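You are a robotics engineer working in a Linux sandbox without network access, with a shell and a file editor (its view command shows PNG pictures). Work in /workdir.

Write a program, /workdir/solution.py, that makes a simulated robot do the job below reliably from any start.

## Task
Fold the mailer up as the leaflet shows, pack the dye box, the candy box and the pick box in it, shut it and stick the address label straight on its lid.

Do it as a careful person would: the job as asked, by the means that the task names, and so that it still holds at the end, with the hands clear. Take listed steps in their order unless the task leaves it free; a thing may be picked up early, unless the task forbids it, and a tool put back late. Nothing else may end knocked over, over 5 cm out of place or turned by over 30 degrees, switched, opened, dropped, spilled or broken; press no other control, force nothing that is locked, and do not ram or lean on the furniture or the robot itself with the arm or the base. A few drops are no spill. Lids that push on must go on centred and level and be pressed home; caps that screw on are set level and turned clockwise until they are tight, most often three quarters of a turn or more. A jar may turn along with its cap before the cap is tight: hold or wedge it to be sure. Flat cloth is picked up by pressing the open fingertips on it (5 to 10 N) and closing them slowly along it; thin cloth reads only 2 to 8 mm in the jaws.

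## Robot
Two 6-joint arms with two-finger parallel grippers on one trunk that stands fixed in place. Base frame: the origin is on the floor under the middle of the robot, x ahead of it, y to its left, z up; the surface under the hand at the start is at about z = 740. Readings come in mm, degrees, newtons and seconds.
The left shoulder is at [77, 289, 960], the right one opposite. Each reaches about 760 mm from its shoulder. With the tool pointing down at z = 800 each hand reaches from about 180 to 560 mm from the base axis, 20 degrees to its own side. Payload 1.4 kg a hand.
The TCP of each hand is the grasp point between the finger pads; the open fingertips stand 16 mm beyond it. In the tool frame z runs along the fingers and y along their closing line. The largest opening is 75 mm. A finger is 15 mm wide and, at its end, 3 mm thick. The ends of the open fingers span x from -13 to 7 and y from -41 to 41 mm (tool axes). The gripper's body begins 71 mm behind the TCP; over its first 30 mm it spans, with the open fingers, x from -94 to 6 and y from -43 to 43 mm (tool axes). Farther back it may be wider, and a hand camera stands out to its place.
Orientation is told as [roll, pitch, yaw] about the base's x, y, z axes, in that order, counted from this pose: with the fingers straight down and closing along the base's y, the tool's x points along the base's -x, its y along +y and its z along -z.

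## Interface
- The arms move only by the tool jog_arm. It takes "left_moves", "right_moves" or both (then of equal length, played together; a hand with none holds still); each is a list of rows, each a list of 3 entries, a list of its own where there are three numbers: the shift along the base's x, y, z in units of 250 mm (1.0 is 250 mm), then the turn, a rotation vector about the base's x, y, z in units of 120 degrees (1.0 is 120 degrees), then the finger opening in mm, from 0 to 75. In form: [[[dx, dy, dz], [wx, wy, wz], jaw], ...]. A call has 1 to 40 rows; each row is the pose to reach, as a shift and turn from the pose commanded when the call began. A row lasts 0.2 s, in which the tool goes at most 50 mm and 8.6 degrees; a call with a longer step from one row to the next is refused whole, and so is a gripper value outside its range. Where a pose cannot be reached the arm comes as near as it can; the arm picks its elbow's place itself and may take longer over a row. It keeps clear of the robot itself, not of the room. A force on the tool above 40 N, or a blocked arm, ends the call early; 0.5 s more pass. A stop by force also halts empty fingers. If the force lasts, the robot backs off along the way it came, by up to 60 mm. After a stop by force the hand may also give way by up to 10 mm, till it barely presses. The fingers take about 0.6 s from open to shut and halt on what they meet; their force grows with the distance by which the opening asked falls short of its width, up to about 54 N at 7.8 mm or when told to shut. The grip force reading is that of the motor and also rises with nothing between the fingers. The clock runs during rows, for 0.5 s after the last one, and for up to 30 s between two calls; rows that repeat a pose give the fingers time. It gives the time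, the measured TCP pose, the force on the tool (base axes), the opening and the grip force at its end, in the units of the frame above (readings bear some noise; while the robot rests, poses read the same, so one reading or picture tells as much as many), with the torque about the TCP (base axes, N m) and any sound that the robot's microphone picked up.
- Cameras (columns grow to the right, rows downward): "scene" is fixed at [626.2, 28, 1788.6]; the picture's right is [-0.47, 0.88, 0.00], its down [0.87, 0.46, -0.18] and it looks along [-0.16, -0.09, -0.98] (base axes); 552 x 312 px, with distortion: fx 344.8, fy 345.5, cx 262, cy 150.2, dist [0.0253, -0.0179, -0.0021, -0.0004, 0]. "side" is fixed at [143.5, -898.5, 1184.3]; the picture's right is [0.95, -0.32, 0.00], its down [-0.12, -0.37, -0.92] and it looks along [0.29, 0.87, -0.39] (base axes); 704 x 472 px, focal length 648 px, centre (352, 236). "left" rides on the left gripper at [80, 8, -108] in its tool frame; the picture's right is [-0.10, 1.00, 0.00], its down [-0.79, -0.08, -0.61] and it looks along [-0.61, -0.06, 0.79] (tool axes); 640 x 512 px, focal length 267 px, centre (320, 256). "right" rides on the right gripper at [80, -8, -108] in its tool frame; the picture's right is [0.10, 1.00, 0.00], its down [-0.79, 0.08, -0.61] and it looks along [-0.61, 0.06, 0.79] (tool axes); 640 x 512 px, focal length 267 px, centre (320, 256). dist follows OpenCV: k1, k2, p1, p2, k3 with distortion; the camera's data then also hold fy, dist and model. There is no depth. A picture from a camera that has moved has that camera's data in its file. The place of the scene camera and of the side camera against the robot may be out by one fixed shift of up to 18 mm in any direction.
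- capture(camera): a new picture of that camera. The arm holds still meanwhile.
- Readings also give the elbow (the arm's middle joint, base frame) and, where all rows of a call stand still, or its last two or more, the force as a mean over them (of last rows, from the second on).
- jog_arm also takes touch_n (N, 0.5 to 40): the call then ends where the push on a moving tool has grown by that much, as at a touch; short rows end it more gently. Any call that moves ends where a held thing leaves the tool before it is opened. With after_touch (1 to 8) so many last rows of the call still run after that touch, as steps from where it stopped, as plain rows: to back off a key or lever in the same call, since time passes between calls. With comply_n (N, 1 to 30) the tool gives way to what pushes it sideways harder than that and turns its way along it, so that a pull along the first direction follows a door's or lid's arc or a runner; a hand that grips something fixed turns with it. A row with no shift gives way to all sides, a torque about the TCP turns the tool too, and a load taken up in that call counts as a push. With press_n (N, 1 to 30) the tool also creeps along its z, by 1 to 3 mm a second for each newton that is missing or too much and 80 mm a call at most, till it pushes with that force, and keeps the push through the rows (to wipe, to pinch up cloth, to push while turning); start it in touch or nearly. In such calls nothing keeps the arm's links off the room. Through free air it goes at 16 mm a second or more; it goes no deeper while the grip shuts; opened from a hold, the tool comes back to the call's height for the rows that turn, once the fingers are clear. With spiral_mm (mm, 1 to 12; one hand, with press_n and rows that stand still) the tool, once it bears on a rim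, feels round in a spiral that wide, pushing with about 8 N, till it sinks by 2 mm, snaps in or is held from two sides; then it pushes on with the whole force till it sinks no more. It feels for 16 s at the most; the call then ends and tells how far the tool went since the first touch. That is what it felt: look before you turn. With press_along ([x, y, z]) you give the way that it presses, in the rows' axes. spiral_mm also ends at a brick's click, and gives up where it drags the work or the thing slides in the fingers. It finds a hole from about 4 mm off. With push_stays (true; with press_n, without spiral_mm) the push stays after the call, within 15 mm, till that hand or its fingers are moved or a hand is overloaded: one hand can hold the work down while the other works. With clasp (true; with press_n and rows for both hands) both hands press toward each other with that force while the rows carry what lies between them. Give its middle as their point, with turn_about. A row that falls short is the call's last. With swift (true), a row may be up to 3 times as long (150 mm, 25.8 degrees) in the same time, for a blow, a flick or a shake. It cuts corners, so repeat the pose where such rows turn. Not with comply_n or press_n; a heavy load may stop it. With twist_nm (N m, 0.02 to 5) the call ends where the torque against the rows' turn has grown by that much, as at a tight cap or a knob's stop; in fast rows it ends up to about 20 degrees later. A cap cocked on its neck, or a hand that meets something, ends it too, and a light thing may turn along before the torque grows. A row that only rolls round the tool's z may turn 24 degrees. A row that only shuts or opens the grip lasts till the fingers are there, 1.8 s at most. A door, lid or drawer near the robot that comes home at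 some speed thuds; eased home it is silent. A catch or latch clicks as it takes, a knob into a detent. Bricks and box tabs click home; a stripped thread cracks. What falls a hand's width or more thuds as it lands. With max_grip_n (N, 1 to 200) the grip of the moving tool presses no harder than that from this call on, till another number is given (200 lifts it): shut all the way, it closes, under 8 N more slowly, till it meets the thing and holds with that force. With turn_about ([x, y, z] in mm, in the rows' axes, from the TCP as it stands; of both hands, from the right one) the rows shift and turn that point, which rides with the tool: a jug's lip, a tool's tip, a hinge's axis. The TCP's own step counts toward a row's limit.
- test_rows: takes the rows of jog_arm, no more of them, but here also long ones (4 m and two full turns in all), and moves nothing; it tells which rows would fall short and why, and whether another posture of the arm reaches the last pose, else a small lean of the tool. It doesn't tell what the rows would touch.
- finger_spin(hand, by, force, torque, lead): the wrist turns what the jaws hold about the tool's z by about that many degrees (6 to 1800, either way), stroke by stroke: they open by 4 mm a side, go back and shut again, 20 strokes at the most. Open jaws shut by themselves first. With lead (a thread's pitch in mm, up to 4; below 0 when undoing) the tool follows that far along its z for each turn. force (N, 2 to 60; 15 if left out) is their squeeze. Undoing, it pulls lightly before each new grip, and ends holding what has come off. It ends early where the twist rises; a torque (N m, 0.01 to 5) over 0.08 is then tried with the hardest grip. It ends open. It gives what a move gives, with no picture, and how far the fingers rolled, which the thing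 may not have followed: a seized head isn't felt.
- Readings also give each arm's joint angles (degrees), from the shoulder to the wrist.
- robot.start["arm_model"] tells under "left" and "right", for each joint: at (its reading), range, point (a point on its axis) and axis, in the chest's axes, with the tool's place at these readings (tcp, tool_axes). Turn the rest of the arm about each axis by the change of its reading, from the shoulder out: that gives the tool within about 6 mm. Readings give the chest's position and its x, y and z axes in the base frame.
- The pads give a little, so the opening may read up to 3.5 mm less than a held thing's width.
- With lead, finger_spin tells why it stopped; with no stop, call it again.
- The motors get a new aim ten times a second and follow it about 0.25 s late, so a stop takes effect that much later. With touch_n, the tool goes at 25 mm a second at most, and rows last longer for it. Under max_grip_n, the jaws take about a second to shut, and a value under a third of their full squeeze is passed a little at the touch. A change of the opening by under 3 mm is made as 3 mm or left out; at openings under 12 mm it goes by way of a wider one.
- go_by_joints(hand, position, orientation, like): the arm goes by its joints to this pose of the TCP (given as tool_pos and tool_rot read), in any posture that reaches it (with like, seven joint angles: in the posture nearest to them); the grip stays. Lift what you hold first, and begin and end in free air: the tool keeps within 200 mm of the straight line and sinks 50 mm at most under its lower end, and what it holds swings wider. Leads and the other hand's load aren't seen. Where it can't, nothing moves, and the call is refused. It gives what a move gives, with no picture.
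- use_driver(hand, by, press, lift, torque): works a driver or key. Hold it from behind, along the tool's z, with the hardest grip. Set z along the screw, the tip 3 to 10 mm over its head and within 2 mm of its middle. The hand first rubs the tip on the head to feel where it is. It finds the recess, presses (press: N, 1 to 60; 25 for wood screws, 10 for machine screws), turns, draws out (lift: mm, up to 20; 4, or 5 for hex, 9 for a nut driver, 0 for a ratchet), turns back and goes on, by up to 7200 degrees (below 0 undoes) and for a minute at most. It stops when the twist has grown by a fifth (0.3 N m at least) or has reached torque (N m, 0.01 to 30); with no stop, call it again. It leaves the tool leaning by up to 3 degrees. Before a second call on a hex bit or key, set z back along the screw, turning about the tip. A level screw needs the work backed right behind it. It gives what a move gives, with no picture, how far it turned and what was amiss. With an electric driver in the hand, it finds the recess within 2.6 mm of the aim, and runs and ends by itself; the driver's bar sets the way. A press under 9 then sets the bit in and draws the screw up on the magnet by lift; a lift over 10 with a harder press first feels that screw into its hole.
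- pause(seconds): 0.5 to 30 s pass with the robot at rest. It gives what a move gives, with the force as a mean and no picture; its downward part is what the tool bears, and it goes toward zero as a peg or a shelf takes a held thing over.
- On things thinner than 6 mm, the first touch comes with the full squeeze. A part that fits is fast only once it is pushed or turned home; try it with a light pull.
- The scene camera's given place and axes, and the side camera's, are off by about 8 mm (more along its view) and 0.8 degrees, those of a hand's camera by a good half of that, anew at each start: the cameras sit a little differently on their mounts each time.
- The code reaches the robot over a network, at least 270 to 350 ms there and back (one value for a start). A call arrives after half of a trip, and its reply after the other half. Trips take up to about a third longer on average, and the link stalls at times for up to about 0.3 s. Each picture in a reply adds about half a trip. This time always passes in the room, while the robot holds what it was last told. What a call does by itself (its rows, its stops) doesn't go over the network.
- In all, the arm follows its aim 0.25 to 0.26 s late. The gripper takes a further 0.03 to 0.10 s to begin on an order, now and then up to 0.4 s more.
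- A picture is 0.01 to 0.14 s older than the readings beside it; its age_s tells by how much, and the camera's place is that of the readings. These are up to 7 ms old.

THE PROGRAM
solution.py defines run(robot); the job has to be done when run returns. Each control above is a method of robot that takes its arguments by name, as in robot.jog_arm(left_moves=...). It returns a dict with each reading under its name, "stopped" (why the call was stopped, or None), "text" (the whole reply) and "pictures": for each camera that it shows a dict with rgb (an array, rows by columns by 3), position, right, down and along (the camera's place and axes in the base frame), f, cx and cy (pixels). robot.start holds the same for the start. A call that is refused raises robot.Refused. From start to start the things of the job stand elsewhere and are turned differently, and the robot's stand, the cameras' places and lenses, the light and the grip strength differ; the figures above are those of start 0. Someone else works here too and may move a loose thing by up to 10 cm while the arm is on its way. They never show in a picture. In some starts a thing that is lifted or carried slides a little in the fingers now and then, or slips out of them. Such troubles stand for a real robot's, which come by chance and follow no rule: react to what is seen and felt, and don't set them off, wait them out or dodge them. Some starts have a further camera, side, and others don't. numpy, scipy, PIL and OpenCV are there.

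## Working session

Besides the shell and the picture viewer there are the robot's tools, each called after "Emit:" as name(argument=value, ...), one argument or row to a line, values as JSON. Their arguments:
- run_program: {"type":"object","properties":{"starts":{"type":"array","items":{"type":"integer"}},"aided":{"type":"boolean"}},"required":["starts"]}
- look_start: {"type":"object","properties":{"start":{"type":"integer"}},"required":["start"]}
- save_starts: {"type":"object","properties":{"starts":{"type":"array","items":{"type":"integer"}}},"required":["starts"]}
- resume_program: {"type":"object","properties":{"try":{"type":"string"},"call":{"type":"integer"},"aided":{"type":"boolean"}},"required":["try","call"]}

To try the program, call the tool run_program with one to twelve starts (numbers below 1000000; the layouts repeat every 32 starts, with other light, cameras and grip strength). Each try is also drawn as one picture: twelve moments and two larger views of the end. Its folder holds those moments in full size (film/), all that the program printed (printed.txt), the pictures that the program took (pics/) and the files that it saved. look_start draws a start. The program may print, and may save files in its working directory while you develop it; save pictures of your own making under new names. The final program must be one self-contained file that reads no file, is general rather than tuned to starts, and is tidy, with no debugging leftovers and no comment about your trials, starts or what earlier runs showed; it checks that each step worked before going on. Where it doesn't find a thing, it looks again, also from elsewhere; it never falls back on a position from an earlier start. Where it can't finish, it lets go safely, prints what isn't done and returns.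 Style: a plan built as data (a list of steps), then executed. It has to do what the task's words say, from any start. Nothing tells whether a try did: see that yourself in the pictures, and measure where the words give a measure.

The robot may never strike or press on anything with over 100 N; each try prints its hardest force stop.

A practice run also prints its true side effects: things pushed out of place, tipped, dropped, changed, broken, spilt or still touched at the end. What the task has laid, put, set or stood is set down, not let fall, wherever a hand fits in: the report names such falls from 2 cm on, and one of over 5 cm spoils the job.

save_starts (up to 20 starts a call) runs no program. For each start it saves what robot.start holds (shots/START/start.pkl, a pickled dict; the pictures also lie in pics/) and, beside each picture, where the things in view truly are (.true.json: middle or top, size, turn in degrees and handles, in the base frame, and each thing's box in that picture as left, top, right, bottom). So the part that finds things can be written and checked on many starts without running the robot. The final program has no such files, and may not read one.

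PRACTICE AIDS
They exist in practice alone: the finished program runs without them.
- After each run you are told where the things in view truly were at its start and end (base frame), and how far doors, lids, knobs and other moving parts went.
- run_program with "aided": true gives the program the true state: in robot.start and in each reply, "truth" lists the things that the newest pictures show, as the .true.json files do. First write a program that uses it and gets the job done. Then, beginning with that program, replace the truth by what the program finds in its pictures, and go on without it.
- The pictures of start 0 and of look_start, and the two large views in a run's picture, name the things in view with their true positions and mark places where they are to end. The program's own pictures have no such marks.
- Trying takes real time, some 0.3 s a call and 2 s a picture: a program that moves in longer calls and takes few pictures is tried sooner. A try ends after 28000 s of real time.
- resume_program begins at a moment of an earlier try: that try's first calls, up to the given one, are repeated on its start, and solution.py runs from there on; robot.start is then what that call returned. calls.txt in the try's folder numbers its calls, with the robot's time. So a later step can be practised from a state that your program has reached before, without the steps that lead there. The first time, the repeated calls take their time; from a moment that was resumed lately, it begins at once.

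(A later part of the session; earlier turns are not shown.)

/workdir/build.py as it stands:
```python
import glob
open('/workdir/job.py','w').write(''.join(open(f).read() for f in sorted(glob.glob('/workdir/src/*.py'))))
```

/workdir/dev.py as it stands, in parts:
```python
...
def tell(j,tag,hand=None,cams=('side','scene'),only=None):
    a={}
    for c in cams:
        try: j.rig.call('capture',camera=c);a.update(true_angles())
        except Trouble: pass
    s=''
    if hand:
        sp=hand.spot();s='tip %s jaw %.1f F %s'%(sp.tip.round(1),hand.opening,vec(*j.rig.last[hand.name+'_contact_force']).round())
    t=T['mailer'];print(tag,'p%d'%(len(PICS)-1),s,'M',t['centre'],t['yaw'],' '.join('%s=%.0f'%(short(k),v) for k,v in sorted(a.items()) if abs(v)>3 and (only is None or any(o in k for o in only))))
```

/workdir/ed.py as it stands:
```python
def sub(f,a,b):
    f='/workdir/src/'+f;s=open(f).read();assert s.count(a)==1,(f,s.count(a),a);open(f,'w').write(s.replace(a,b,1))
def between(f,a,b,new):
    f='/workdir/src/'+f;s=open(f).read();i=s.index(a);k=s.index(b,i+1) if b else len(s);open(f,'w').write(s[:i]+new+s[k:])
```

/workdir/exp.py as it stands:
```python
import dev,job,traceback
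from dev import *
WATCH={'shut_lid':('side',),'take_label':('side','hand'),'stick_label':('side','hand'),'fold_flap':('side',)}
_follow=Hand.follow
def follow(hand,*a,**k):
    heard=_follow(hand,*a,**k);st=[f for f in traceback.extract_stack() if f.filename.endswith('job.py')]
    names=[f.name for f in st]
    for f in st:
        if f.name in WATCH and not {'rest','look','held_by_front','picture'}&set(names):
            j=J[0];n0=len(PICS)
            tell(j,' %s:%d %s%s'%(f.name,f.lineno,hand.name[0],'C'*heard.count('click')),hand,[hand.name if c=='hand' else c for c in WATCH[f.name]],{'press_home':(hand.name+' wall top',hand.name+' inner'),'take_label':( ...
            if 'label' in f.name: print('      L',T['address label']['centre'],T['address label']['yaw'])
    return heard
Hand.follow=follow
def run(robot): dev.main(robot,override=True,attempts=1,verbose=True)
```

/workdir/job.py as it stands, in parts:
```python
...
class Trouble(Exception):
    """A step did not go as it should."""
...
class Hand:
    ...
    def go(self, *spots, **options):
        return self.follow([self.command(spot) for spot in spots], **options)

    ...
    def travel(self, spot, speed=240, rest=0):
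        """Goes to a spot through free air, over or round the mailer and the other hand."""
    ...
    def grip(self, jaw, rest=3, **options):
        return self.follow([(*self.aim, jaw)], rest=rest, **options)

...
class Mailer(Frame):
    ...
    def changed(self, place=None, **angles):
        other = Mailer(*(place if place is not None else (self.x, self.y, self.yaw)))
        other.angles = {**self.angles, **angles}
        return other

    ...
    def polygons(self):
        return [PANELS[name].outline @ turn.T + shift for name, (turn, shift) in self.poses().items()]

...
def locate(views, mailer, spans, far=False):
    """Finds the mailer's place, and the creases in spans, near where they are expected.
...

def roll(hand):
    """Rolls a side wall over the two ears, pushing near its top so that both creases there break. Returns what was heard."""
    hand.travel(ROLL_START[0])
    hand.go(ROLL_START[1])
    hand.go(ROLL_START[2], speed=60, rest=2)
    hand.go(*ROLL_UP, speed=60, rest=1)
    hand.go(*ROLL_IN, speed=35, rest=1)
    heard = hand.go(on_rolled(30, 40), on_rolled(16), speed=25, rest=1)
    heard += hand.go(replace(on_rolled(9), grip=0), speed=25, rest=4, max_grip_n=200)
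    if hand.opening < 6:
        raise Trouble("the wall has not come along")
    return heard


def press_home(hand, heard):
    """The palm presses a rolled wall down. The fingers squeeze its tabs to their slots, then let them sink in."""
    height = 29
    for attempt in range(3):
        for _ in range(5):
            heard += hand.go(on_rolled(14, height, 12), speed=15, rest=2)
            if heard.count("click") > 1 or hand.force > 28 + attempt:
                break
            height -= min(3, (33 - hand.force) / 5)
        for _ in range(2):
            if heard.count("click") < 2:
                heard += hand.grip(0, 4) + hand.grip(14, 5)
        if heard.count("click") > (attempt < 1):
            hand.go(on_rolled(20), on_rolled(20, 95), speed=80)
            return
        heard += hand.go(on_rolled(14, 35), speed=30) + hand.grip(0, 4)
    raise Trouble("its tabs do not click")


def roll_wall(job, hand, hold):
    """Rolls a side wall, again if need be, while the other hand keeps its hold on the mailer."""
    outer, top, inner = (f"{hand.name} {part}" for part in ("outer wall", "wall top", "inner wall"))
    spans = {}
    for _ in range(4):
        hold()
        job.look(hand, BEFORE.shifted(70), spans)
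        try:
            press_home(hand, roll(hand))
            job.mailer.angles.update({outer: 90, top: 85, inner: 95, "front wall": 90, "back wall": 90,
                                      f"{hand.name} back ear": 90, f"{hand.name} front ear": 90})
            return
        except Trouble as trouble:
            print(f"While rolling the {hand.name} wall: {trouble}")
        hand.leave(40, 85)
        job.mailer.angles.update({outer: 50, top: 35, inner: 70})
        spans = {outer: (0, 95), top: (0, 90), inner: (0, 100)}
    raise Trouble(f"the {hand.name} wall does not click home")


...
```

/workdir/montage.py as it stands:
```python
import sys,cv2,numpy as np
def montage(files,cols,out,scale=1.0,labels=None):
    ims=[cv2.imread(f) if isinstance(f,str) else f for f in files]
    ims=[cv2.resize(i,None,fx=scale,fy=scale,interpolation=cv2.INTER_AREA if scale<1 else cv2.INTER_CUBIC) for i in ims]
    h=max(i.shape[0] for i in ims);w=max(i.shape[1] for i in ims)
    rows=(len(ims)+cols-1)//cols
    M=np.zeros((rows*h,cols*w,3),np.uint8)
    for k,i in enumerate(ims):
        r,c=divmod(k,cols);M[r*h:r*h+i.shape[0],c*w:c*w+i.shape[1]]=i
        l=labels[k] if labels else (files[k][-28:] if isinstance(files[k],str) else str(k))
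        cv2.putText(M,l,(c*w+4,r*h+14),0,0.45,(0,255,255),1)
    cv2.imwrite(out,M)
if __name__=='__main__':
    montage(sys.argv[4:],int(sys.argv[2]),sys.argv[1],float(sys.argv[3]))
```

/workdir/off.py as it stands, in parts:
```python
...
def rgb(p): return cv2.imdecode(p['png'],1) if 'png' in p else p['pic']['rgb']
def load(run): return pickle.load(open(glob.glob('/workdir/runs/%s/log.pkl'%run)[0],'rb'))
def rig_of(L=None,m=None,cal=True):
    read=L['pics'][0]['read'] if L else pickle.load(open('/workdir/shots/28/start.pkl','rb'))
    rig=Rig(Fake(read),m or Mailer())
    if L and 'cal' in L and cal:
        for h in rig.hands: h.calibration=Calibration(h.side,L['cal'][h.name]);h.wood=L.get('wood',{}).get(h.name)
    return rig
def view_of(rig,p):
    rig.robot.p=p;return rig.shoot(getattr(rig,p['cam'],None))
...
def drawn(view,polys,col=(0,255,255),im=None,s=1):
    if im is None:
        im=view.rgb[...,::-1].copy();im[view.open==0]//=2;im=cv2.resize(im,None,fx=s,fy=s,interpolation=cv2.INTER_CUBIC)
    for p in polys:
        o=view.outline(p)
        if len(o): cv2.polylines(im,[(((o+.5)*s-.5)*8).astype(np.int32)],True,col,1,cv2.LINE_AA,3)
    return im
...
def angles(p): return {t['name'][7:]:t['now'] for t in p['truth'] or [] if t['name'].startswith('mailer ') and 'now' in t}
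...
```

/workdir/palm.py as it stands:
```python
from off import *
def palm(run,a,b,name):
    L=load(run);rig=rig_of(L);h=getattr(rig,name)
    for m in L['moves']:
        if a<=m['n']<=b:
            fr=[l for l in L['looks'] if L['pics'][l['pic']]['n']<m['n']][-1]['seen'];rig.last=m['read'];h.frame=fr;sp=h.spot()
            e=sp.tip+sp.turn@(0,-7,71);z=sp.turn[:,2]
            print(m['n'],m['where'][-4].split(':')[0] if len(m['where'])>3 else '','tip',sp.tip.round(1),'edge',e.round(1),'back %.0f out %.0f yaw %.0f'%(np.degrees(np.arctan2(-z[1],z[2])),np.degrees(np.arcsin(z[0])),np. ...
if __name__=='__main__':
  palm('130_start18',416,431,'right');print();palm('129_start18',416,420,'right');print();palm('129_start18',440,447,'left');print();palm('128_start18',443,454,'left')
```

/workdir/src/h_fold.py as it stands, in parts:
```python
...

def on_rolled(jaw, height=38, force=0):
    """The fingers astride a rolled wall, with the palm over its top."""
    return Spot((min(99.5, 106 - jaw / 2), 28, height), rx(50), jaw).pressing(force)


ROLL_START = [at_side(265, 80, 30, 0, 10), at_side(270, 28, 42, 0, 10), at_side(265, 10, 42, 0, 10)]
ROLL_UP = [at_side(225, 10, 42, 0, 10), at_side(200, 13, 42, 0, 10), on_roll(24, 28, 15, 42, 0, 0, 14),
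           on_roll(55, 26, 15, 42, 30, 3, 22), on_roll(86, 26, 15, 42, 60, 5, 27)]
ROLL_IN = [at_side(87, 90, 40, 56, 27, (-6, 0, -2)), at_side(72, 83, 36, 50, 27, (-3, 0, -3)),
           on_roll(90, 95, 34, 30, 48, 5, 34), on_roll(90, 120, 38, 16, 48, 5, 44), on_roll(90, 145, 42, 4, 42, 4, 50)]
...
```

View /workdir/v/a.png

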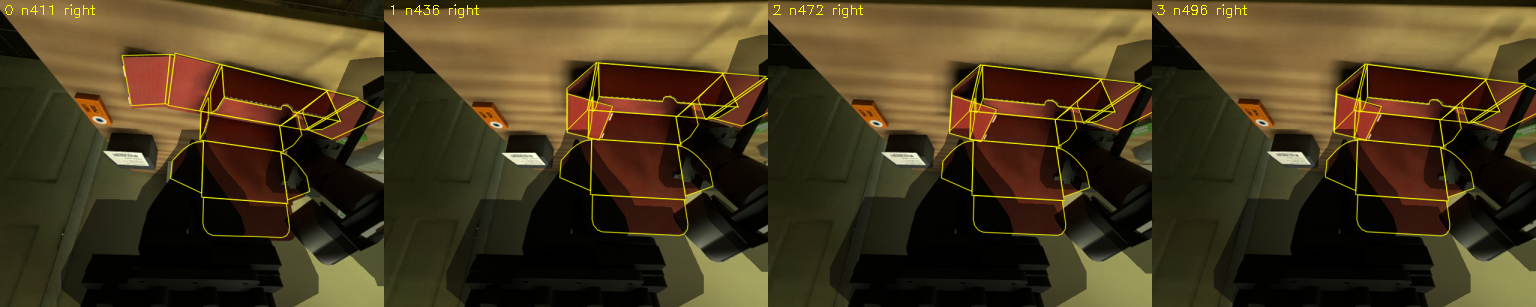

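View /workdir/runs/130_start18/film.png

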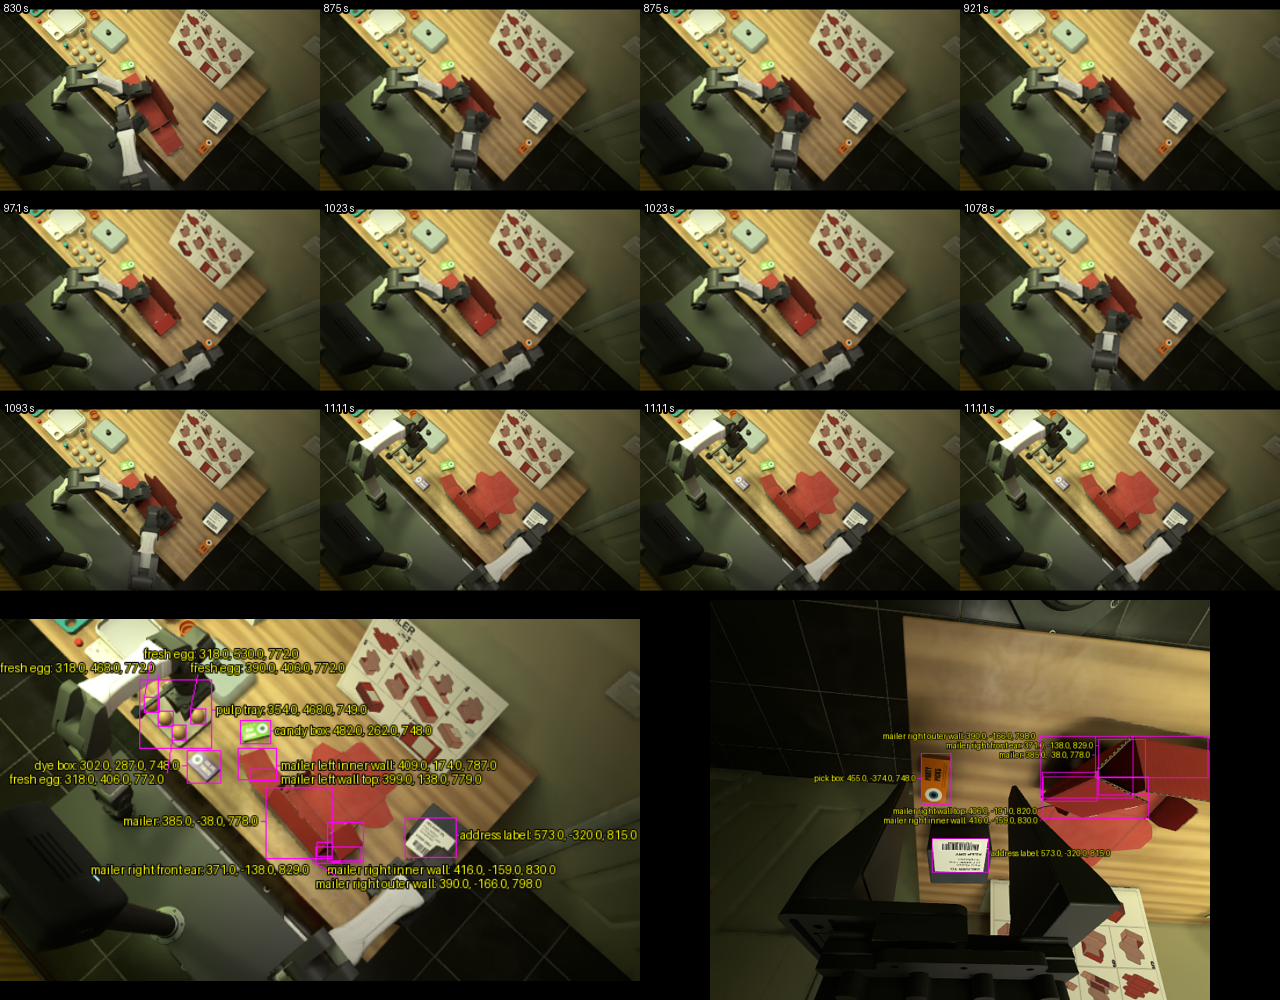

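```bash
cd /workdir; python3 -c "
from palm import *
palm('127_start18',419,455,'right')" | cut -c1-140 | awk 'NR%1==0' | tail -12
python3 - <<'E'
from ed import *
between('i_fold.py','def roll(hand):','def roll_wall(','''def roll(hand):
    """Rolls a side wall over the two ears, pushing near its top so that both creases there break."""
    hand.travel(ROLL_START[0])
    hand.go(ROLL_START[1])
    hand.go(ROLL_START[2], speed=60, rest=2)
    hand.go(*ROLL_UP, speed=60, rest=1)
    hand.go(*ROLL_IN, speed=35, rest=1)


def press_home(hand):
    """The fingers squeeze a rolled wall's tabs to their slots and ease off; then the palm presses the wall down."""
    heard = hand.go(on_rolled(30, 34), on_rolled(20), speed=25, rest=1)
    for ease in (7, 11, 5, 15, 7):
        heard += hand.go(replace(on_rolled(9), grip=0), speed=25, rest=4, max_grip_n=200)
        if hand.opening < 6:
            raise Trouble("the wall has not come along")
        if hand.opening < 10:
            heard += hand.grip(0, 3, max_grip_n=ease)
            height = 29
            while heard.count("click") < 2 and hand.force < 27 and height > 12:
                heard += hand.go(replace(on_rolled(9, height, 10), grip=0), speed=15, rest=2)
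                height -= min(3, (33 - hand.force) / 6)
        if heard.count("click") > (ease == 7):
            hand.grip(20, max_grip_n=200)
            hand.go(on_rolled(20), on_rolled(20, 95), speed=80)
            return
        heard += hand.go(on_rolled(hand.opening + 5), speed=30, rest=1, max_grip_n=200)
    raise Trouble("its tabs do not click")


''')
sub('i_fold.py','            press_home(hand, roll(hand))\n','            roll(hand)\n            press_home(hand)\n')
sub('h_fold.py','def on_rolled(jaw, height=38, force=0):','def on_rolled(jaw, height=31, force=0):')
E
sed -i "s/'fold_flap':('side',)}/'fold_flap':('side',),'press_home':('side',)}/" exp.py
sed -i "s/s='tip %s jaw %.1f F %s'%(sp.tip.round(1),hand.opening,/s='tip %s jaw %.1f g%.0f F %s'%(sp.tip.round(1),hand.opening,j.rig.last[hand.name+'_gripper_force'],/" dev.py
sed -i "s/'press_home':(hand.name+' wall top',hand.name+' inner')/'press_home':(hand.name+' wall top',hand.name+' inner',hand.name+' outer')/" exp.py
python3 build.py
```

```text
433 press_home tip [95.  35.3 26.8] edge [ 96.7 -24.7  65.3] back 52 out 1 yaw 1 jaw 9.7 grip 32 [-9. -4. 28.] 
435 press_home tip [95.  35.4 26.8] edge [ 96.7 -24.6  65.3] back 52 out 1 yaw 1 jaw 9.7 grip 31 [-8. -3. 28.] 
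437 press_home tip [96.1 29.  35.5] edge [ 97.  -29.7  76.1] back 50 out 1 yaw 1 jaw 13.6 grip 0 [ 0. -0. -3.] 
439 press_home tip [97.3 29.3 34.4] edge [ 98.2 -29.4  74.9] back 50 out 1 yaw 1 jaw 9.9 grip 5 [-0.  1.  4.] 
441 press_home tip [97.9 30.  23.4] edge [ 98.8 -29.1  63.4] back 50 out 1 yaw 1 jaw 10.1 grip 6 [-12.  -3.  31.] 
443 press_home tip [96.3 31.  24.3] edge [ 97.7 -28.1  64.2] back 50 out 1 yaw 1 jaw 13.3 grip 1 [-10.  -2.  29.] 
445 press_home tip [97.5 30.8 23.5] edge [ 98.9 -28.3  63.4] back 50 out 1 yaw 1 jaw 9.7 grip 20 [-10.  -4.  30.] 
447 press_home tip [96.9 31.5 24.2] edge [ 98.2 -27.6  64.2] back 50 out 1 yaw 1 jaw 9.9 grip 6 [-12.  -3.  29.] 
449 press_home tip [95.6 30.4 36.9] edge [ 96.5 -28.4  77.3] back 50 out 1 yaw 1 jaw 13.9 grip 0 [ 2.  1. -3.] 
451 press_home tip [96.9 30.7 35.9] edge [ 97.9 -28.2  76.1] back 50 out 1 yaw 1 jaw 10.2 grip 2 [-2. -1.  2.] 
453 press_home tip [97.1 30.  23.8] edge [ 98.2 -28.9  64. ] back 50 out 1 yaw 1 jaw 9.9 grip 1 [-9. -2. 28.] click, click
455 press_home tip [93.3 29.9 37.2] edge [ 94.2 -28.8  77.8] back 50 out 1 yaw 1 jaw 20.0 grip 0 [ 0. -2. -3.] 
```

Emit:
resume_program(
  try="114_start18",
  call=406,
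  aided=true,
)

```text
start 18: the program ran to its end; ended at 1450 s after 359 calls; force stops 0; side effects: none; picture: runs/131_start18/film.png
truly, at the start (base frame, mm): mailer middle [354.0, -52.0, 741.0], turned -74.0 degrees; dye box middle [370.0, 246.0, 748.0], turned -12.0 degrees; mailer inside top [357.0, -51.0, 743.0], turned -74.0 degrees; candy box middle [491.0, 242.0, 748.0], turned -127.0 degrees; pick box middle [468.0, -352.0, 748.0], turned 160.0 degrees; address label middle [573.0, -320.0, 815.0], turned -86.0 degrees; mailer left outer wall middle [315.0, 81.0, 741.0], turned to -0.0 degrees (shut 90.0, open 0.0); mailer left wall top middle [305.0, 118.0, 741.0], turned to 0.0 degrees (shut 90.0, open 0.0); mailer left inner wall middle [294.0, 154.0, 741.0], turned to 0.0 degrees (shut 90.0, open 0.0); mailer left back ear middle [408.0, 95.0, 741.0], turned to 0.0 degrees (shut 90.0, open 0.0); mailer left front ear middle [230.0, 43.0, 741.0], turned to -0.0 degrees (shut 90.0, open 0.0); mailer back wall middle [444.0, -27.0, 741.0], turned to -0.0 degrees (shut 90.0, open 0.0); mailer front wall middle [263.0, -78.0, 741.0], turned to 0.0 degrees (shut 90.0, open 0.0); mailer left lid wing middle [500.0, 112.0, 741.0], turned to 0.0 degrees (shut 90.0, open 0.0); mailer lid middle [533.0, -1.0, 741.0], turned to -0.0 degrees (shut 90.0, open 0.0); mailer right outer wall middle [392.0, -186.0, 741.0], turned to -0.0 degrees (shut 90.0, open 0.0)
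truly, at the end (base frame, mm): mailer middle [390.0, -37.0, 741.0], turned -91.0 degrees; address label middle [383.0, -37.0, 811.0], turned -90.0 degrees; fresh egg middle [318.0, 406.0, 772.0], turned -90.0 degrees; fresh egg middle [390.0, 406.0, 772.0], turned -90.0 degrees; fresh egg middle [318.0, 468.0, 772.0], turned -90.0 degrees; pulp tray middle [354.0, 468.0, 749.0], turned -90.0 degrees; mailer right wall top middle [388.0, -137.0, 812.0], turned to 80.8 degrees (shut 90.0, open 0.0); fresh egg middle [318.0, 530.0, 772.0], turned -90.0 degrees; fresh egg middle [390.0, 530.0, 772.0], turned -90.0 degrees; mailer right front ear middle [355.0, -137.0, 775.0], turned to 89.5 degrees (shut 90.0, open 0.0); mailer right outer wall middle [388.0, -140.0, 777.0], turned to 89.7 degrees (shut 90.0, open 0.0); mailer right inner wall middle [389.0, -133.0, 778.0], turned to 98.5 degrees (shut 90.0, open 0.0); mailer right lid wing middle [390.0, -129.0, 783.0], turned to 89.2 degrees (shut 90.0, open 0.0); cooker lid middle [537.0, 478.0, 778.0], turned -88.0 degrees; mailer left wall top middle [391.0, 63.0, 812.0], turned to 81.6 degrees (shut 90.0, open 0.0); label feeder middle [609.0, -317.0, 777.0], turned -86.0 degrees
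truly, parts that move: mailer left outer wall turns from 90 (shut) to 0 (open) degrees: -0 at the start, -0 to 90.3 on the way, 89.7 at the end; mailer left wall top turns from 90 (shut) to 0 (open) degrees: 0 at the start, 0 to 98 on the way, 81.6 at the end; mailer left inner wall turns from 90 (shut) to 0 (open) degrees: 0 at the start, 0 to 108.3 on the way, 97.8 at the end; mailer left back ear turns from 90 (shut) to 0 (open) degrees: 0 at the start, 0 to 98.7 on the way, 89.5 at the end; mailer left front ear turns from 90 (shut) to 0 (open) degrees: -0 at the start, -0 to 90.5 on the way, 89.5 at the end; mailer back wall turns from 90 (shut) to 0 (open) degrees: -0 at the start, -0 to 91.1 on the way, 91.1 at the end; mailer front wall turns from 90 (shut) to 0 (open) degrees: 0 at the start, 0 to 90.5 on the way, 89.3 at the end; mailer left lid wing turns from 90 (shut) to 0 (open) degrees: 0 at the start, 0 to 161.9 on the way, 89.2 at the end
9.0] -86.0
 take_label:2252 r p87 tip [ 34.9 -47.8 174.6] jaw 0.0 g59 F [ 1.  1. -3.] M [389.0, -37.0, 741.0] -91.0 
      L [546.0, -321.0, 889.0] -81.0
20 take_label n685 t1341 M 386,-43,-91 d-3,-6,0 
   look 88 n 687 share 0.78 
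 stick_label:2260 r p90 tip [ 28.6 -34.  178.2] jaw 0.0 g60 F [-0. -2.  1.] M [389.0, -37.0, 741.0] -91.0 
      L [376.0, -35.0, 898.0] -84.0
 stick_label:2261 r p92 tip [ 32.9 -34.1 132.5] jaw 0.0 g60 F [-1.  0.  1.] M [389.0, -37.0, 741.0] -91.0 
      L [376.0, -36.0, 852.0] -84.0
 stick_label:2262 r p94 tip [ 34.5 -34.5  85.3] jaw 0.0 g60 F [-1. -1.  2.] M [389.0, -37.0, 741.0] -91.0 
      L [383.0, -37.0, 822.0] -89.0
 stick_label:2263 r p96 tip [ 34.1 -34.6  77.2] jaw 0.0 g60 F [-2. -1.  3.] M [390.0, -37.0, 741.0] -91.0 
      L [383.0, -37.0, 817.0] -90.0
 stick_label:2264 l p98 tip [ 35.8  10.7 159.8] jaw 0.0 g41 F [-4.  2. -1.] M [390.0, -37.0, 741.0] -91.0 
      L [383.0, -37.0, 817.0] -90.0
 stick_label:2264 l p100 tip [34.4 10.4 85.6] jaw 0.0 g41 F [ 0. -0.  2.] M [390.0, -37.0, 741.0] -91.0 
      L [383.0, -37.0, 817.0] -90.0
 stick_label:2264 l p102 tip [36.2 12.3 70.6] jaw 0.0 g41 F [-3.  1.  6.] M [390.0, -37.0, 741.0] -91.0 
      L [383.0, -37.0, 816.0] -90.0
 stick_label:2264 l p104 tip [36.5 12.3 70.1] jaw 0.0 g40 F [-2. -0.  7.] M [390.0, -37.0, 741.0] -91.0 
      L [383.0, -37.0, 816.0] -90.0
 stick_label:2264 l p106 tip [36.7 12.1 69.8] jaw 0.0 g41 F [ 1. -1.  9.] M [390.0, -37.0, 741.0] -91.0 
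      L [383.0, -37.0, 816.0] -90.0
 stick_label:2264 l p108 tip [36.4 11.9 69.3] jaw 0.0 g41 F [ 0.  1. 10.] M [390.0, -37.0, 741.0] -91.0 
      L [383.0, -37.0, 815.0] -90.0
 stick_label:2265 r p110 tip [ 32.7 -34.4  78.2] jaw 9.9 g0 F [ 0. -1. -1.] M [390.0, -37.0, 741.0] -91.0 
      L [383.0, -37.0, 814.0] -90.0
 stick_label:2266 r p112 tip [ 32.  -59.3  89.2] jaw 9.9 g0 F [ 2.  2. -3.] M [390.0, -37.0, 741.0] -91.0 
      L [383.0, -37.0, 811.0] -90.0
 stick_label:2267 r p114 tip [ 29.3 -72.3 137.3] jaw 9.9 g0 F [ 2. -2. -2.] M [390.0, -37.0, 741.0] -91.0 
      L [383.0, -37.0, 811.0] -90.0
 stick_label:2264 l p116 tip [ 30.9  18.6 157.7] jaw 0.0 g41 F [-0. -0. -2.] M [390.0, -37.0, 741.0] -91.0 
      L [383.0, -37.0, 811.0] -90.0
21 stick_label n732 t1396 M 386,-41,-91 d-4,-4,0 
   look 117 n 734 share 0.78 
22 press_label n763 t1449 M 386,-41,-91 d-4,-4,-0 
end M 386,-41,-91 d-4,-4,-0 LLW=89 LIW=98 LBE=90 LWT=82 LOW=90 RIW=98 RWT=81 ROW=90 RBE=90 RFE=90 LFE=90 BW=91 FW=89 L=91 RLW=89 TF=88 real 883
```

```bash
cd /workdir; head -150 runs/131_start18/printed.txt | grep -v "^      L" | cut -c1-150 | sed 's/M \[[^]]*\]//' | head -120
```

```text
resumed 114_start18_11_406_829.6.pkl dt 0.4
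   look 0 n 411 share 0.56 
 press_home:1728 r p1 tip [91.6 29.9 34.6] jaw 22.3 g16 F [-6.  0. 10.]  -96.0 RIW=68 ROW=89 RWT=95
 press_home:1730 r p2 tip [97.  30.9 34.2] jaw 8.5 g60 F [-2.  1.  1.]  -96.0 RIW=111 ROW=90 RWT=70
 press_home:1734 r p3 tip [96.9 30.5 34.1] jaw 9.2 g10 F [1. 1. 3.]  -96.0 RIW=110 ROW=90 RWT=70
 press_home:1737 r p4 tip [96.4 29.5 31.2] jaw 9.2 g10 F [-2. -0. 12.]  -95.0 RIW=103 ROW=90 RWT=77
 press_home:1737 rCC p5 tip [95.8 30.2 29.1] jaw 9.7 g6 F [-1. -0. 11.]  -95.0 RIW=100 ROW=90 RWT=80
 press_home:1740 r p6 tip [95.8 28.2 26.7] jaw 19.6 g0 F [ 0.  1. 11.]  -95.0 RIW=99 ROW=90 RWT=81
 press_home:1741 r p7 tip [93.5 28.5 95. ] jaw 19.6 g0 F [-0. -0. -2.]  -95.0 RIW=99 ROW=90 RWT=81
11 fold_right_wall n430 t870 M 380,-37,-98 d-4,-6,-3 LBE=97 RIW=99 RWT=81 ROW=90
   look 8 n 432 share 0.51 
   look 9 n 445 share 0.62 
 press_home:1728 l p10 tip [93.  27.5 32.7] jaw 22.0 g16 F [-3.  2.  9.]  -90.0 LIW=70 LOW=90 LWT=92
 press_home:1730 l p11 tip [97.2 30.3 34.3] jaw 8.8 g29 F [-2.  2.  2.]  -91.0 LIW=108 LOW=90 LWT=72
 press_home:1734 l p12 tip [97.3 30.4 34.3] jaw 8.8 g29 F [-1.  1.  3.]  -91.0 LIW=108 LOW=90 LWT=72
 press_home:1737 l p13 tip [97.2 29.7 31.8] jaw 8.8 g29 F [-5.  2. 18.]  -91.0 LIW=108 LOW=90 LWT=72
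 press_home:1737 l p14 tip [97.7 30.2 31.2] jaw 8.8 g29 F [-9.  4. 24.]  -91.0 LIW=108 LOW=90 LWT=72
 press_home:1737 l p15 tip [97.7 30.5 31.1] jaw 8.8 g29 F [-13.   3.  24.]  -91.0 LIW=107 LOW=90 LWT=73
 press_home:1743 lCC p16 tip [98.  26.9 28.8] jaw 13.9 g0 F [ 1. -1. -3.]  -91.0 LIW=98 LOW=90 LWT=81
 press_home:1730 l p17 tip [97.8 26.8 28.8] jaw 8.5 g60 F [ 2. -2.  0.]  -91.0 LIW=99 LOW=90 LWT=82
 press_home:1734 l p18 tip [97.8 26.7 28.9] jaw 9.1 g15 F [ 2. -1.  0.]  -91.0 LIW=99 LOW=90 LWT=82
 press_home:1740 l p19 tip [98.  26.8 29. ] jaw 20.2 g0 F [ 2. -2. -2.]  -91.0 LIW=98 LOW=90 LWT=82
 press_home:1741 l p20 tip [93.2 28.4 93.7] jaw 20.2 g0 F [-0.  0. -2.]  -91.0 LIW=98 LOW=90 LWT=82
12 fold_left_wall n476 t943 M 394,-38,-91 d-5,-3,0 LIW=98 LBE=90 LWT=82 LOW=90
   look 21 n 478 share 0.65 
   into 0 0
   slip 3.0 0.0
   look 25 n 496 share 0.63 
   into 476 0
13 pack_box n498 t984 M 397,-38,-91 d-2,-3,-0 
   look 27 n 501 share 0.69 
   into 0 0
   slip 0.0 0.0
   look 31 n 519 share 0.66 
   into 1904 0
14 pack_box n521 t1030 M 397,-40,-91 d-2,-5,-0 
   look 33 n 523 share 0.67 
   into 0 0
   slip -47.0 -31.0
   look 37 n 542 share 0.68 
   into 152 0
   slip 0.0 -2.0
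   look 42 n 562 share 0.65 
   into 3724 0
15 pack_box n564 t1117 M 397,-40,-91 d-2,-5,-0 
   look 44 n 566 share 0.67 L -1/0
   look 45 n 573 share 0.69 L -0/0 RLW 1/0
   look 46 n 581 share 0.52 L 1/-1 RLW 11/87
16 fold_wing n585 t1166 M 396,-43,-90 d-3,-9,0 RLW=87
   look 47 n 587 share 0.62 L -1/-1
   look 48 n 594 share 0.78 L 1/-1 LLW 2/1
   look 49 n 602 share 0.74 L 0/-1 LLW 11/89
17 fold_wing n606 t1215 M 397,-33,-91 d1,2,0 LLW=89
   look 50 n 608 share 0.76 L 1/-1
   look 51 n 615 share 0.62 L -0/-1 TF 1/nan
 fold_flap:2165 r p52 tip [ 91.8  54.5 273.7] jaw 44.2 g0 F [-4. -1. -1.]  -89.0 LLW=89 RLW=87
 fold_flap:2166 r p53 tip [ 45.   56.5 224.9] jaw 44.2 g0 F [ 0. -0.  1.]  -89.0 LLW=89 RLW=87
 fold_flap:2167 r p54 tip [ 45.2  57.3 223.9] jaw 2.1 g60 F [3. 0. 6.]  -89.0 LLW=89 RLW=87
 fold_flap:2168 r p55 tip [ 43.7  62.6 188.1] jaw 2.1 g60 F [-1. -6.  4.]  -89.0 L=-12 RLW=87 TF=96
 fold_flap:2169 r p56 tip [ 44.5  31.9 209.9] jaw 2.1 g60 F [-0. -1. -0.]  -90.0 LLW=89 RLW=87 TF=54
 fold_flap:2170 r p57 tip [ 44.3  30.8 209.1] jaw 30.1 g0 F [ 0. -0. -3.]  -90.0 LLW=89 RLW=87 TF=52
 fold_flap:2171 r p58 tip [ 96.4  -2.2 246.6] jaw 30.1 g0 F [1. 2. 1.]  -90.0 LLW=89 RLW=87 TF=52
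   look 59 n 631 share 0.69 L -1/-0 TF 54/nan
 fold_flap:2174 r p60 tip [ 20.4  52.2 268. ] jaw 44.2 g0 F [-5. -2. -2.]  -90.0 LLW=89 RLW=87 TF=52
 fold_flap:2175 r p61 tip [ 28.1  43.6 236.8] jaw 44.2 g0 F [5. 2. 2.]  -90.0 LLW=89 RLW=87 TF=52
 fold_flap:2176 r p62 tip [ 29.2  42.5 148.6] jaw 25.1 g1 F [-4. -1.  5.]  -90.0 LLW=89 L=4 RLW=87 TF=148
 fold_flap:2177 r p63 tip [ 24.9  48.8 242.9] jaw 47.7 g0 F [-5. -2. -2.]  -90.0 LLW=89 RLW=87 TF=82
   look 64 n 641 share 0.58 L -2/-1 TF 84/82
18 fold_flap n645 t1285 M 391,-42,-90 d-3,-6,-0 TF=82
   look 65 n 647 share 0.73 L -1/-1 TF 83/82
 shut_lid:2188 r p66 tip [  2.3  48.2 241.8] jaw 54.9 g0 F [-3. -1. -2.]  -90.0 LLW=89 RLW=87 TF=82
 shut_lid:2189 r p67 tip [ 12.   36.4 201.6] jaw 54.9 g0 F [6. 3. 1.]  -90.0 LLW=89 RLW=87 TF=82
 shut_lid:2190 r p68 tip [ 11.6  39.4 166.3] jaw 43.1 g0 F [1. 0. 3.]  -90.0 LLW=89 RLW=87 TF=115
 shut_lid:2191 r p69 tip [ 12.1 -27.2 104.6] jaw 43.5 g2 F [1. 1. 2.]  -90.0 LLW=89 L=58 RLW=89 TF=111
 shut_lid:2192 r p70 tip [ 12.6 -33.8  85.9] jaw 47.2 g0 F [0. 2. 3.]  -90.0 LLW=89 L=71 RLW=89 TF=104
 shut_lid:2193 r p71 tip [  7.5 -33.1  92.6] jaw 72.2 g1 F [-1. -2.  3.]  -90.0 LLW=89 L=60 RLW=89 TF=106
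 shut_lid:2194 r p72 tip [  9.4 -45.   69.7] jaw 72.2 g1 F [ 0. -1.  4.]  -91.0 L=91 RLW=89 TF=89
 shut_lid:2195 r p73 tip [ 11.  -55.1 123.4] jaw 72.2 g0 F [ 1.  0. -2.]  -91.0 L=91 RLW=89 TF=89
   look 74 n 665 share 0.93 L 88/nan
19 shut_lid n665 t1314 M 386,-43,-91 d-3,-6,0 L=91 TF=89
 take_label:2247 r p77 tip [ 36.6 -73.6 145.3] jaw 44.0 g0 F [ 3. -1. -1.]  -91.0 
 take_label:2248 r p79 tip [ 34.4 -66.4  83.5] jaw 44.0 g0 F [1. 0. 2.]  -91.0 
 take_label:2249 r p81 tip [ 34.3 -27.3  87.5] jaw 44.0 g0 F [-3. -0.  1.]  -91.0 
 take_label:2250 r p83 tip [ 34.3 -29.   84.8] jaw 0.0 g60 F [-12.  -0.   5.]  -91.0 
 take_label:2251 r p85 tip [ 30.  -29.5  91.5] jaw 0.0 g60 F [-1. -1.  2.]  -91.0 
 take_label:2252 r p87 tip [ 34.9 -47.8 174.6] jaw 0.0 g59 F [ 1.  1. -3.]  -91.0 
20 take_label n685 t1341 M 386,-43,-91 d-3,-6,0 
   look 88 n 687 share 0.78 
 stick_label:2260 r p90 tip [ 28.6 -34.  178.2] jaw 0.0 g60 F [-0. -2.  1.]  -91.0 
 stick_label:2261 r p92 tip [ 32.9 -34.1 132.5] jaw 0.0 g60 F [-1.  0.  1.]  -91.0 
 stick_label:2262 r p94 tip [ 34.5 -34.5  85.3] jaw 0.0 g60 F [-1. -1.  2.]  -91.0 
 stick_label:2263 r p96 tip [ 34.1 -34.6  77.2] jaw 0.0 g60 F [-2. -1.  3.]  -91.0 
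 stick_label:2264 l p98 tip [ 35.8  10.7 159.8] jaw 0.0 g41 F [-4.  2. -1.]  -91.0 
 stick_label:2264 l p100 tip [34.4 10.4 85.6] jaw 0.0 g41 F [ 0. -0.  2.]  -91.0 
 stick_label:2264 l p102 tip [36.2 12.3 70.6] jaw 0.0 g41 F [-3.  1.  6.]  -91.0 
 stick_label:2264 l p104 tip [36.5 12.3 70.1] jaw 0.0 g40 F [-2. -0.  7.]  -91.0 
 stick_label:2264 l p106 tip [36.7 12.1 69.8] jaw 0.0 g41 F [ 1. -1.  9.]  -91.0 
 stick_label:2264 l p108 tip [36.4 11.9 69.3] jaw 0.0 g41 F [ 0.  1. 10.]  -91.0 
 stick_label:2265 r p110 tip [ 32.7 -34.4  78.2] jaw 9.9 g0 F [ 0. -1. -1.]  -91.0 
 stick_label:2266 r p112 tip [ 32.  -59.3  89.2] jaw 9.9 g0 F [ 2.  2. -3.]  -91.0 
 stick_label:2267 r p114 tip [ 29.3 -72.3 137.3] jaw 9.9 g0 F [ 2. -2. -2.]  -91.0 
 stick_label:2264 l p116 tip [ 30.9  18.6 157.7] jaw 0.0 g41 F [-0. -0. -2.]  -91.0 
21 stick_label n732 t1396 M 386,-41,-91 d-4,-4,0 
   look 117 n 734 share 0.78 
22 press_label n763 t1449 M 386,-41,-91 d-4,-4,-0 
end M 386,-41,-91 d-4,-4,-0 LLW=89 LIW=98 LBE=90 LWT=82 LOW=90 RIW=98 RWT=81 ROW=90 RBE=90 RFE=90 LFE=90 BW=91 FW=89 L=91 RLW=89 TF=88 real 883
```

View /workdir/runs/131_start18/film.png

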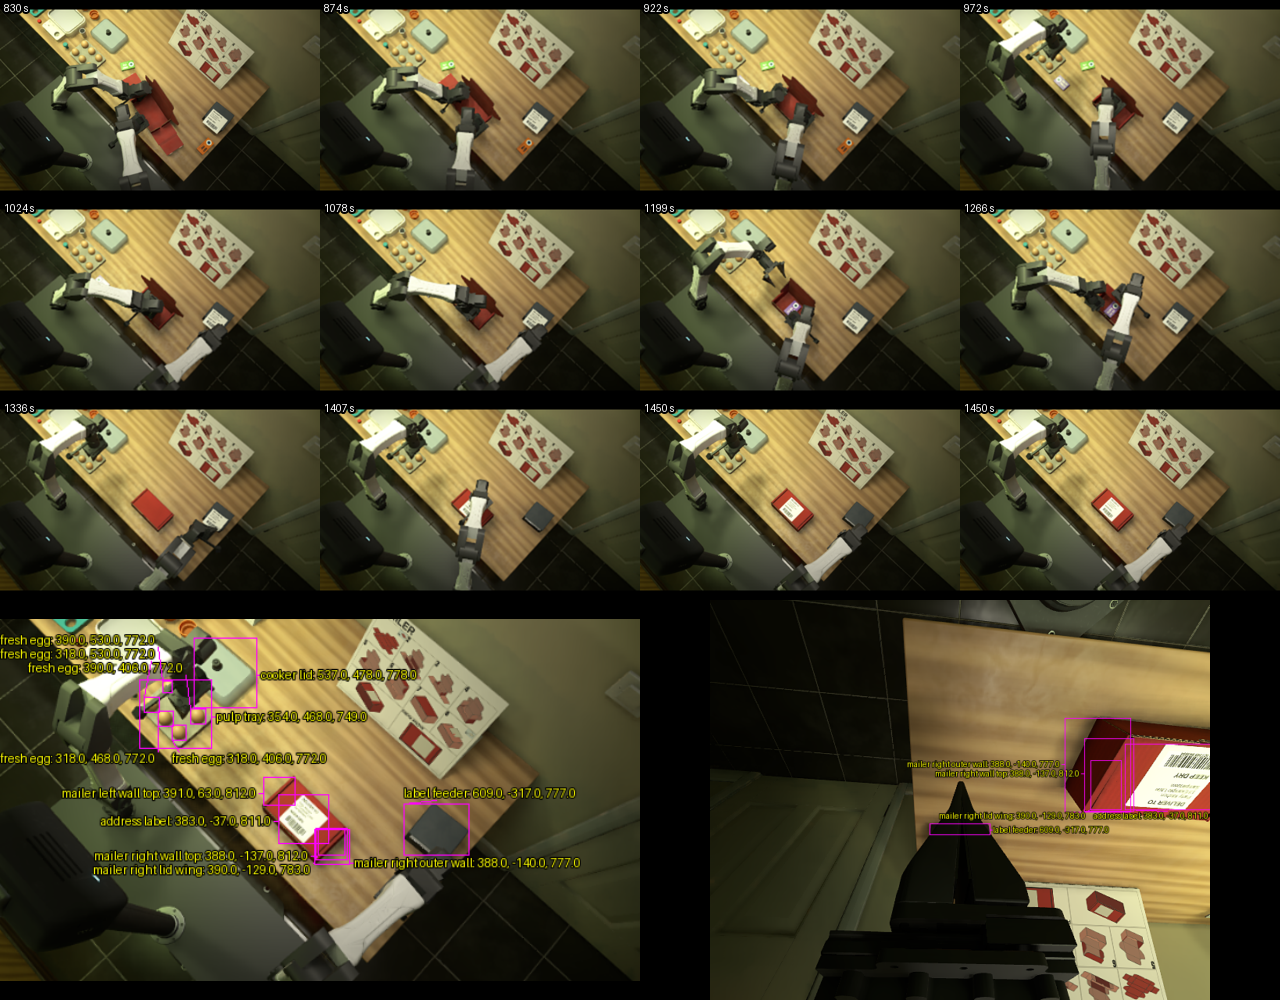

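```bash
cd /workdir; sed -n 130,194p src/d_view.py; python3 -c "
from off import *
L=load('131_start18');rig=rig_of(L);ims=[]
for i in (45,46,49,59,64,74):
    v=view_of(rig,L['pics'][i]);l=[l for l in L['looks'] if l['pic']==i][0]
    im=drawn(v,l['seen'].polygons());ims.append(im)
montage(ims,3,'v/a.png',.75)"
```

```text
        matches = [view.find_rim(model, names, reach) for view in moved]
        matches = [({name: panels == name for name in set(panels)}, *rest) for panels, *rest in matches]
        errors, scale = misfit(change), max(0.7, reach / 4)
        slopes = np.array([(misfit(change + step) - errors) / 0.01 for step in np.eye(len(change)) * 0.01]).T
        for _ in range(4):
            weights = 0.25 / (scale ** 2 + errors ** 2)
            information = slopes.T @ (slopes * weights[:, None])
            change -= np.linalg.solve(information + np.diag(sigma ** -2), slopes.T @ (weights * errors) + change / sigma ** 2)
            errors = misfit(change)
    return *state(change), information, (int((np.abs(errors) < 1.5).sum()), sum(view.sought for view in moved))


def edge_support(view, mailer, names):
    """How well the picture bears out the outlines of these panels, also where card lies behind them."""
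    panels, _, placed, out = mailer.rim(view.position, names)
    weights = np.where(np.char.endswith(panels, "wing"), 2.0, 5.0)      # edge on, a wing borrows the lid's outline
    seen = (mailer.first_hit(view.position, placed + out * 1.5) > 0.98) & ((placed - view.position) @ view.axes[:, 2] > 40)
    pixels = view.project(placed[seen])
    normals = view.project(placed[seen] + out[seen]) - pixels
    size = np.linalg.norm(normals, axis=1, keepdims=True)
    normals /= size
    across = sample(view.shade, pixels[:, None] + normals[:, None] * vec(-3, -1, 1, 3)[:, None])
    along = sample(view.shade, pixels[:, None] + normals[:, None, ::-1] * vec((2, -2), (-2, 2)))
    step = np.abs(across[:, 2] - across[:, 1]) + np.abs(across[:, 3] - across[:, 0]) / 3 - np.abs(along[:, 0] - along[:, 1]) / 3
    step = np.maximum(step, 0) ** 2
    return float((step / (step + 0.05) - 0.35) @ (sample(view.open, pixels) * size[:, 0] * weights[seen]))


def scan_crease(views, mailer, name, low, high):
    """The angle of one crease that the pictures bear out best, with a slight lean to the one expected."""
    names, worths = with_children([name]), [view.card_worth() for view in views]

    def score(angle):
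        model = mailer.changed(**{name: angle})
        polygons = model.polygons()
        support = sum(edge_support(view, model, names) + view.cover(polygons, worth) / 25 for view, worth in zip(views, worths))
        return support - 0.1 * abs(angle - mailer.angles[name])

    best = max(np.arange(low, high + 1, 2.5), key=score)
    return max(best + np.arange(-1.5, 1.6, 0.75), key=score)


def locate(views, mailer, spans, far=False):
    """Finds the mailer's place, and the creases in spans, near where they are expected.

    Returns the mailer as seen and the share of its expected outline that the pictures show.
    """
    worths = [view.card_worth() for view in views]

    def cover(place):
        polygons = mailer.changed(place).polygons()
        return sum(view.cover(polygons, worth) for view, worth in zip(views, worths))

    place = vec(mailer.x, mailer.y, mailer.yaw)
    if far:
        place = max(place + corners(range(-120, 121, 30), range(-120, 121, 30), range(-45, 46, 15)), key=cover)
    model = mailer.changed(climb(cover, place, (8, 8, 4))[0])
    spread, still = (1, 1, 1, 0.15, 0.15, 0.15), [name for name in PANELS if name not in with_children(spans)]
    moved, model, _, _ = fit(views, model, spread, (10, 10, 4), names=still)
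    for name, span in spans.items():
        model.angles[name] = scan_crease(moved, model, name, *span)
    _, model, _, (found, sought) = fit(views, model, spread, (5, 5, 2), tuple(spans), reaches=(4, 2.5))
    return model, found / max(sought, 40)
```

View /workdir/v/a.png

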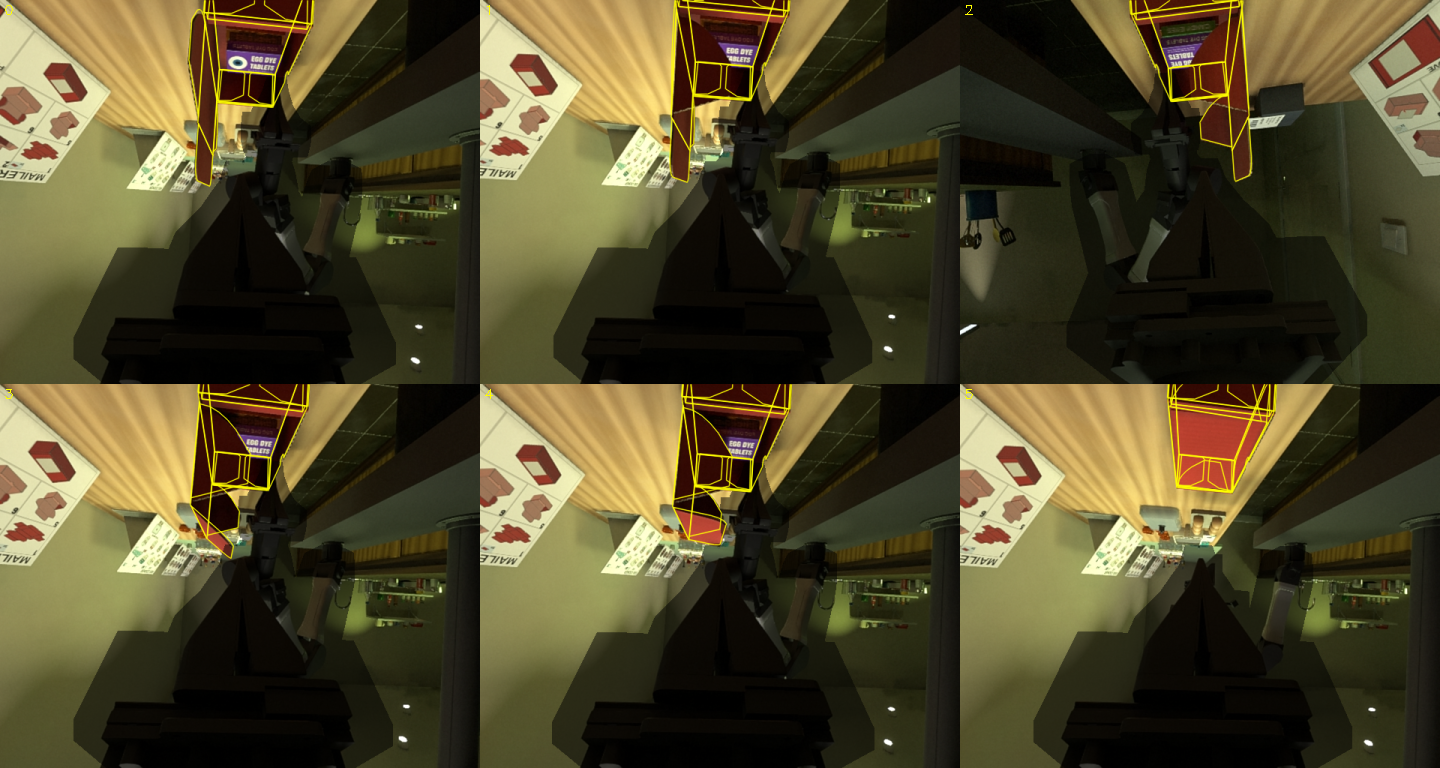

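```bash
cd /workdir; python3 -c "
from off import *
L=load('131_start18');rig=rig_of(L);ims=[]
for i,c in ((44,'left'),(47,'right'),(50,'left'),(33,'left'),(21,'right')):
    v=view_of(rig,L['pics'][i]);l=[l for l in L['looks'] if l['pic']==i][0];c+=' lid wing'
    for prior in (0,88):
        seen,share=locate([v],l['prior'].changed(**{c:prior}),{c:(-15,110)});print(i,c,prior,seen.angles[c],angles(L['pics'][i]).get(c),share)
    ims.append(drawn(v,seen.polygons()))
montage(ims[:3],3,'v/a.png',.75)
ims=[view_of(rig,L['pics'][i]).rgb[...,::-1].copy() for i in (76,82,86,89,91,117)]
print([(i,L['pics'][i]['cam'],L['pics'][i]['n']) for i in range(75,120)])
montage(ims,3,'v/b.png',.75)
"
```

```text
44 left lid wing 0 -3.1268177153323915 1.0 0.6848249027237354
44 left lid wing 88 -3.0679309815977214 1.0 0.6770428015564203
47 right lid wing 0 86.42622364043169 87.2 0.5877862595419847
47 right lid wing 88 86.42702807431549 87.2 0.5954198473282443
50 left lid wing 0 92.5 89.3 0.7933884297520661
50 left lid wing 88 92.5 89.3 0.78099173553719
33 left lid wing 0 -3.547879984471642 1.0 0.6953125
33 left lid wing 88 -3.743437772013641 1.0 0.6953125
21 right lid wing 0 -7.52653107575002 0.5 0.7299270072992701
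21 right lid wing 88 -7.562049689738959 0.5 0.730909090909091
[(75, 'right', 667), (76, 'side', 669), (77, 'right', 670), (78, 'side', 672), (79, 'right', 673), (80, 'side', 675), (81, 'right', 676), (82, 'side', 678), (83, 'right', 679), (84, 'side', 681), (85, 'right', 682), (86, 'side', 684), (87, 'right', 685), (88, 'left', 687), (89, 'side', 690), (90, 'right', 691), (91, 'side', 693), (92, 'right', 694), (93, 'side', 696), (94, 'right', 697), (95, 'side', 699), (96, 'right', 700), (97, 'side', 702), (98, 'left', 703), (99, 'side', 705), (100, 'left', 706), (101, 'side', 708), (102, 'left', 709), (103, 'side', 711), (104, 'left', 712), (105, 'side', 714), (106, 'left', 715), (107, 'side', 717), (108, 'left', 718), (109, 'side', 720), (110, 'right', 721), (111, 'side', 723), (112, 'right', 724), (113, 'side', 726), (114, 'right', 727), (115, 'side', 729), (116, 'left', 730), (117, 'right', 734), (118, 'scene', 764), (119, 'side', 765)]
```

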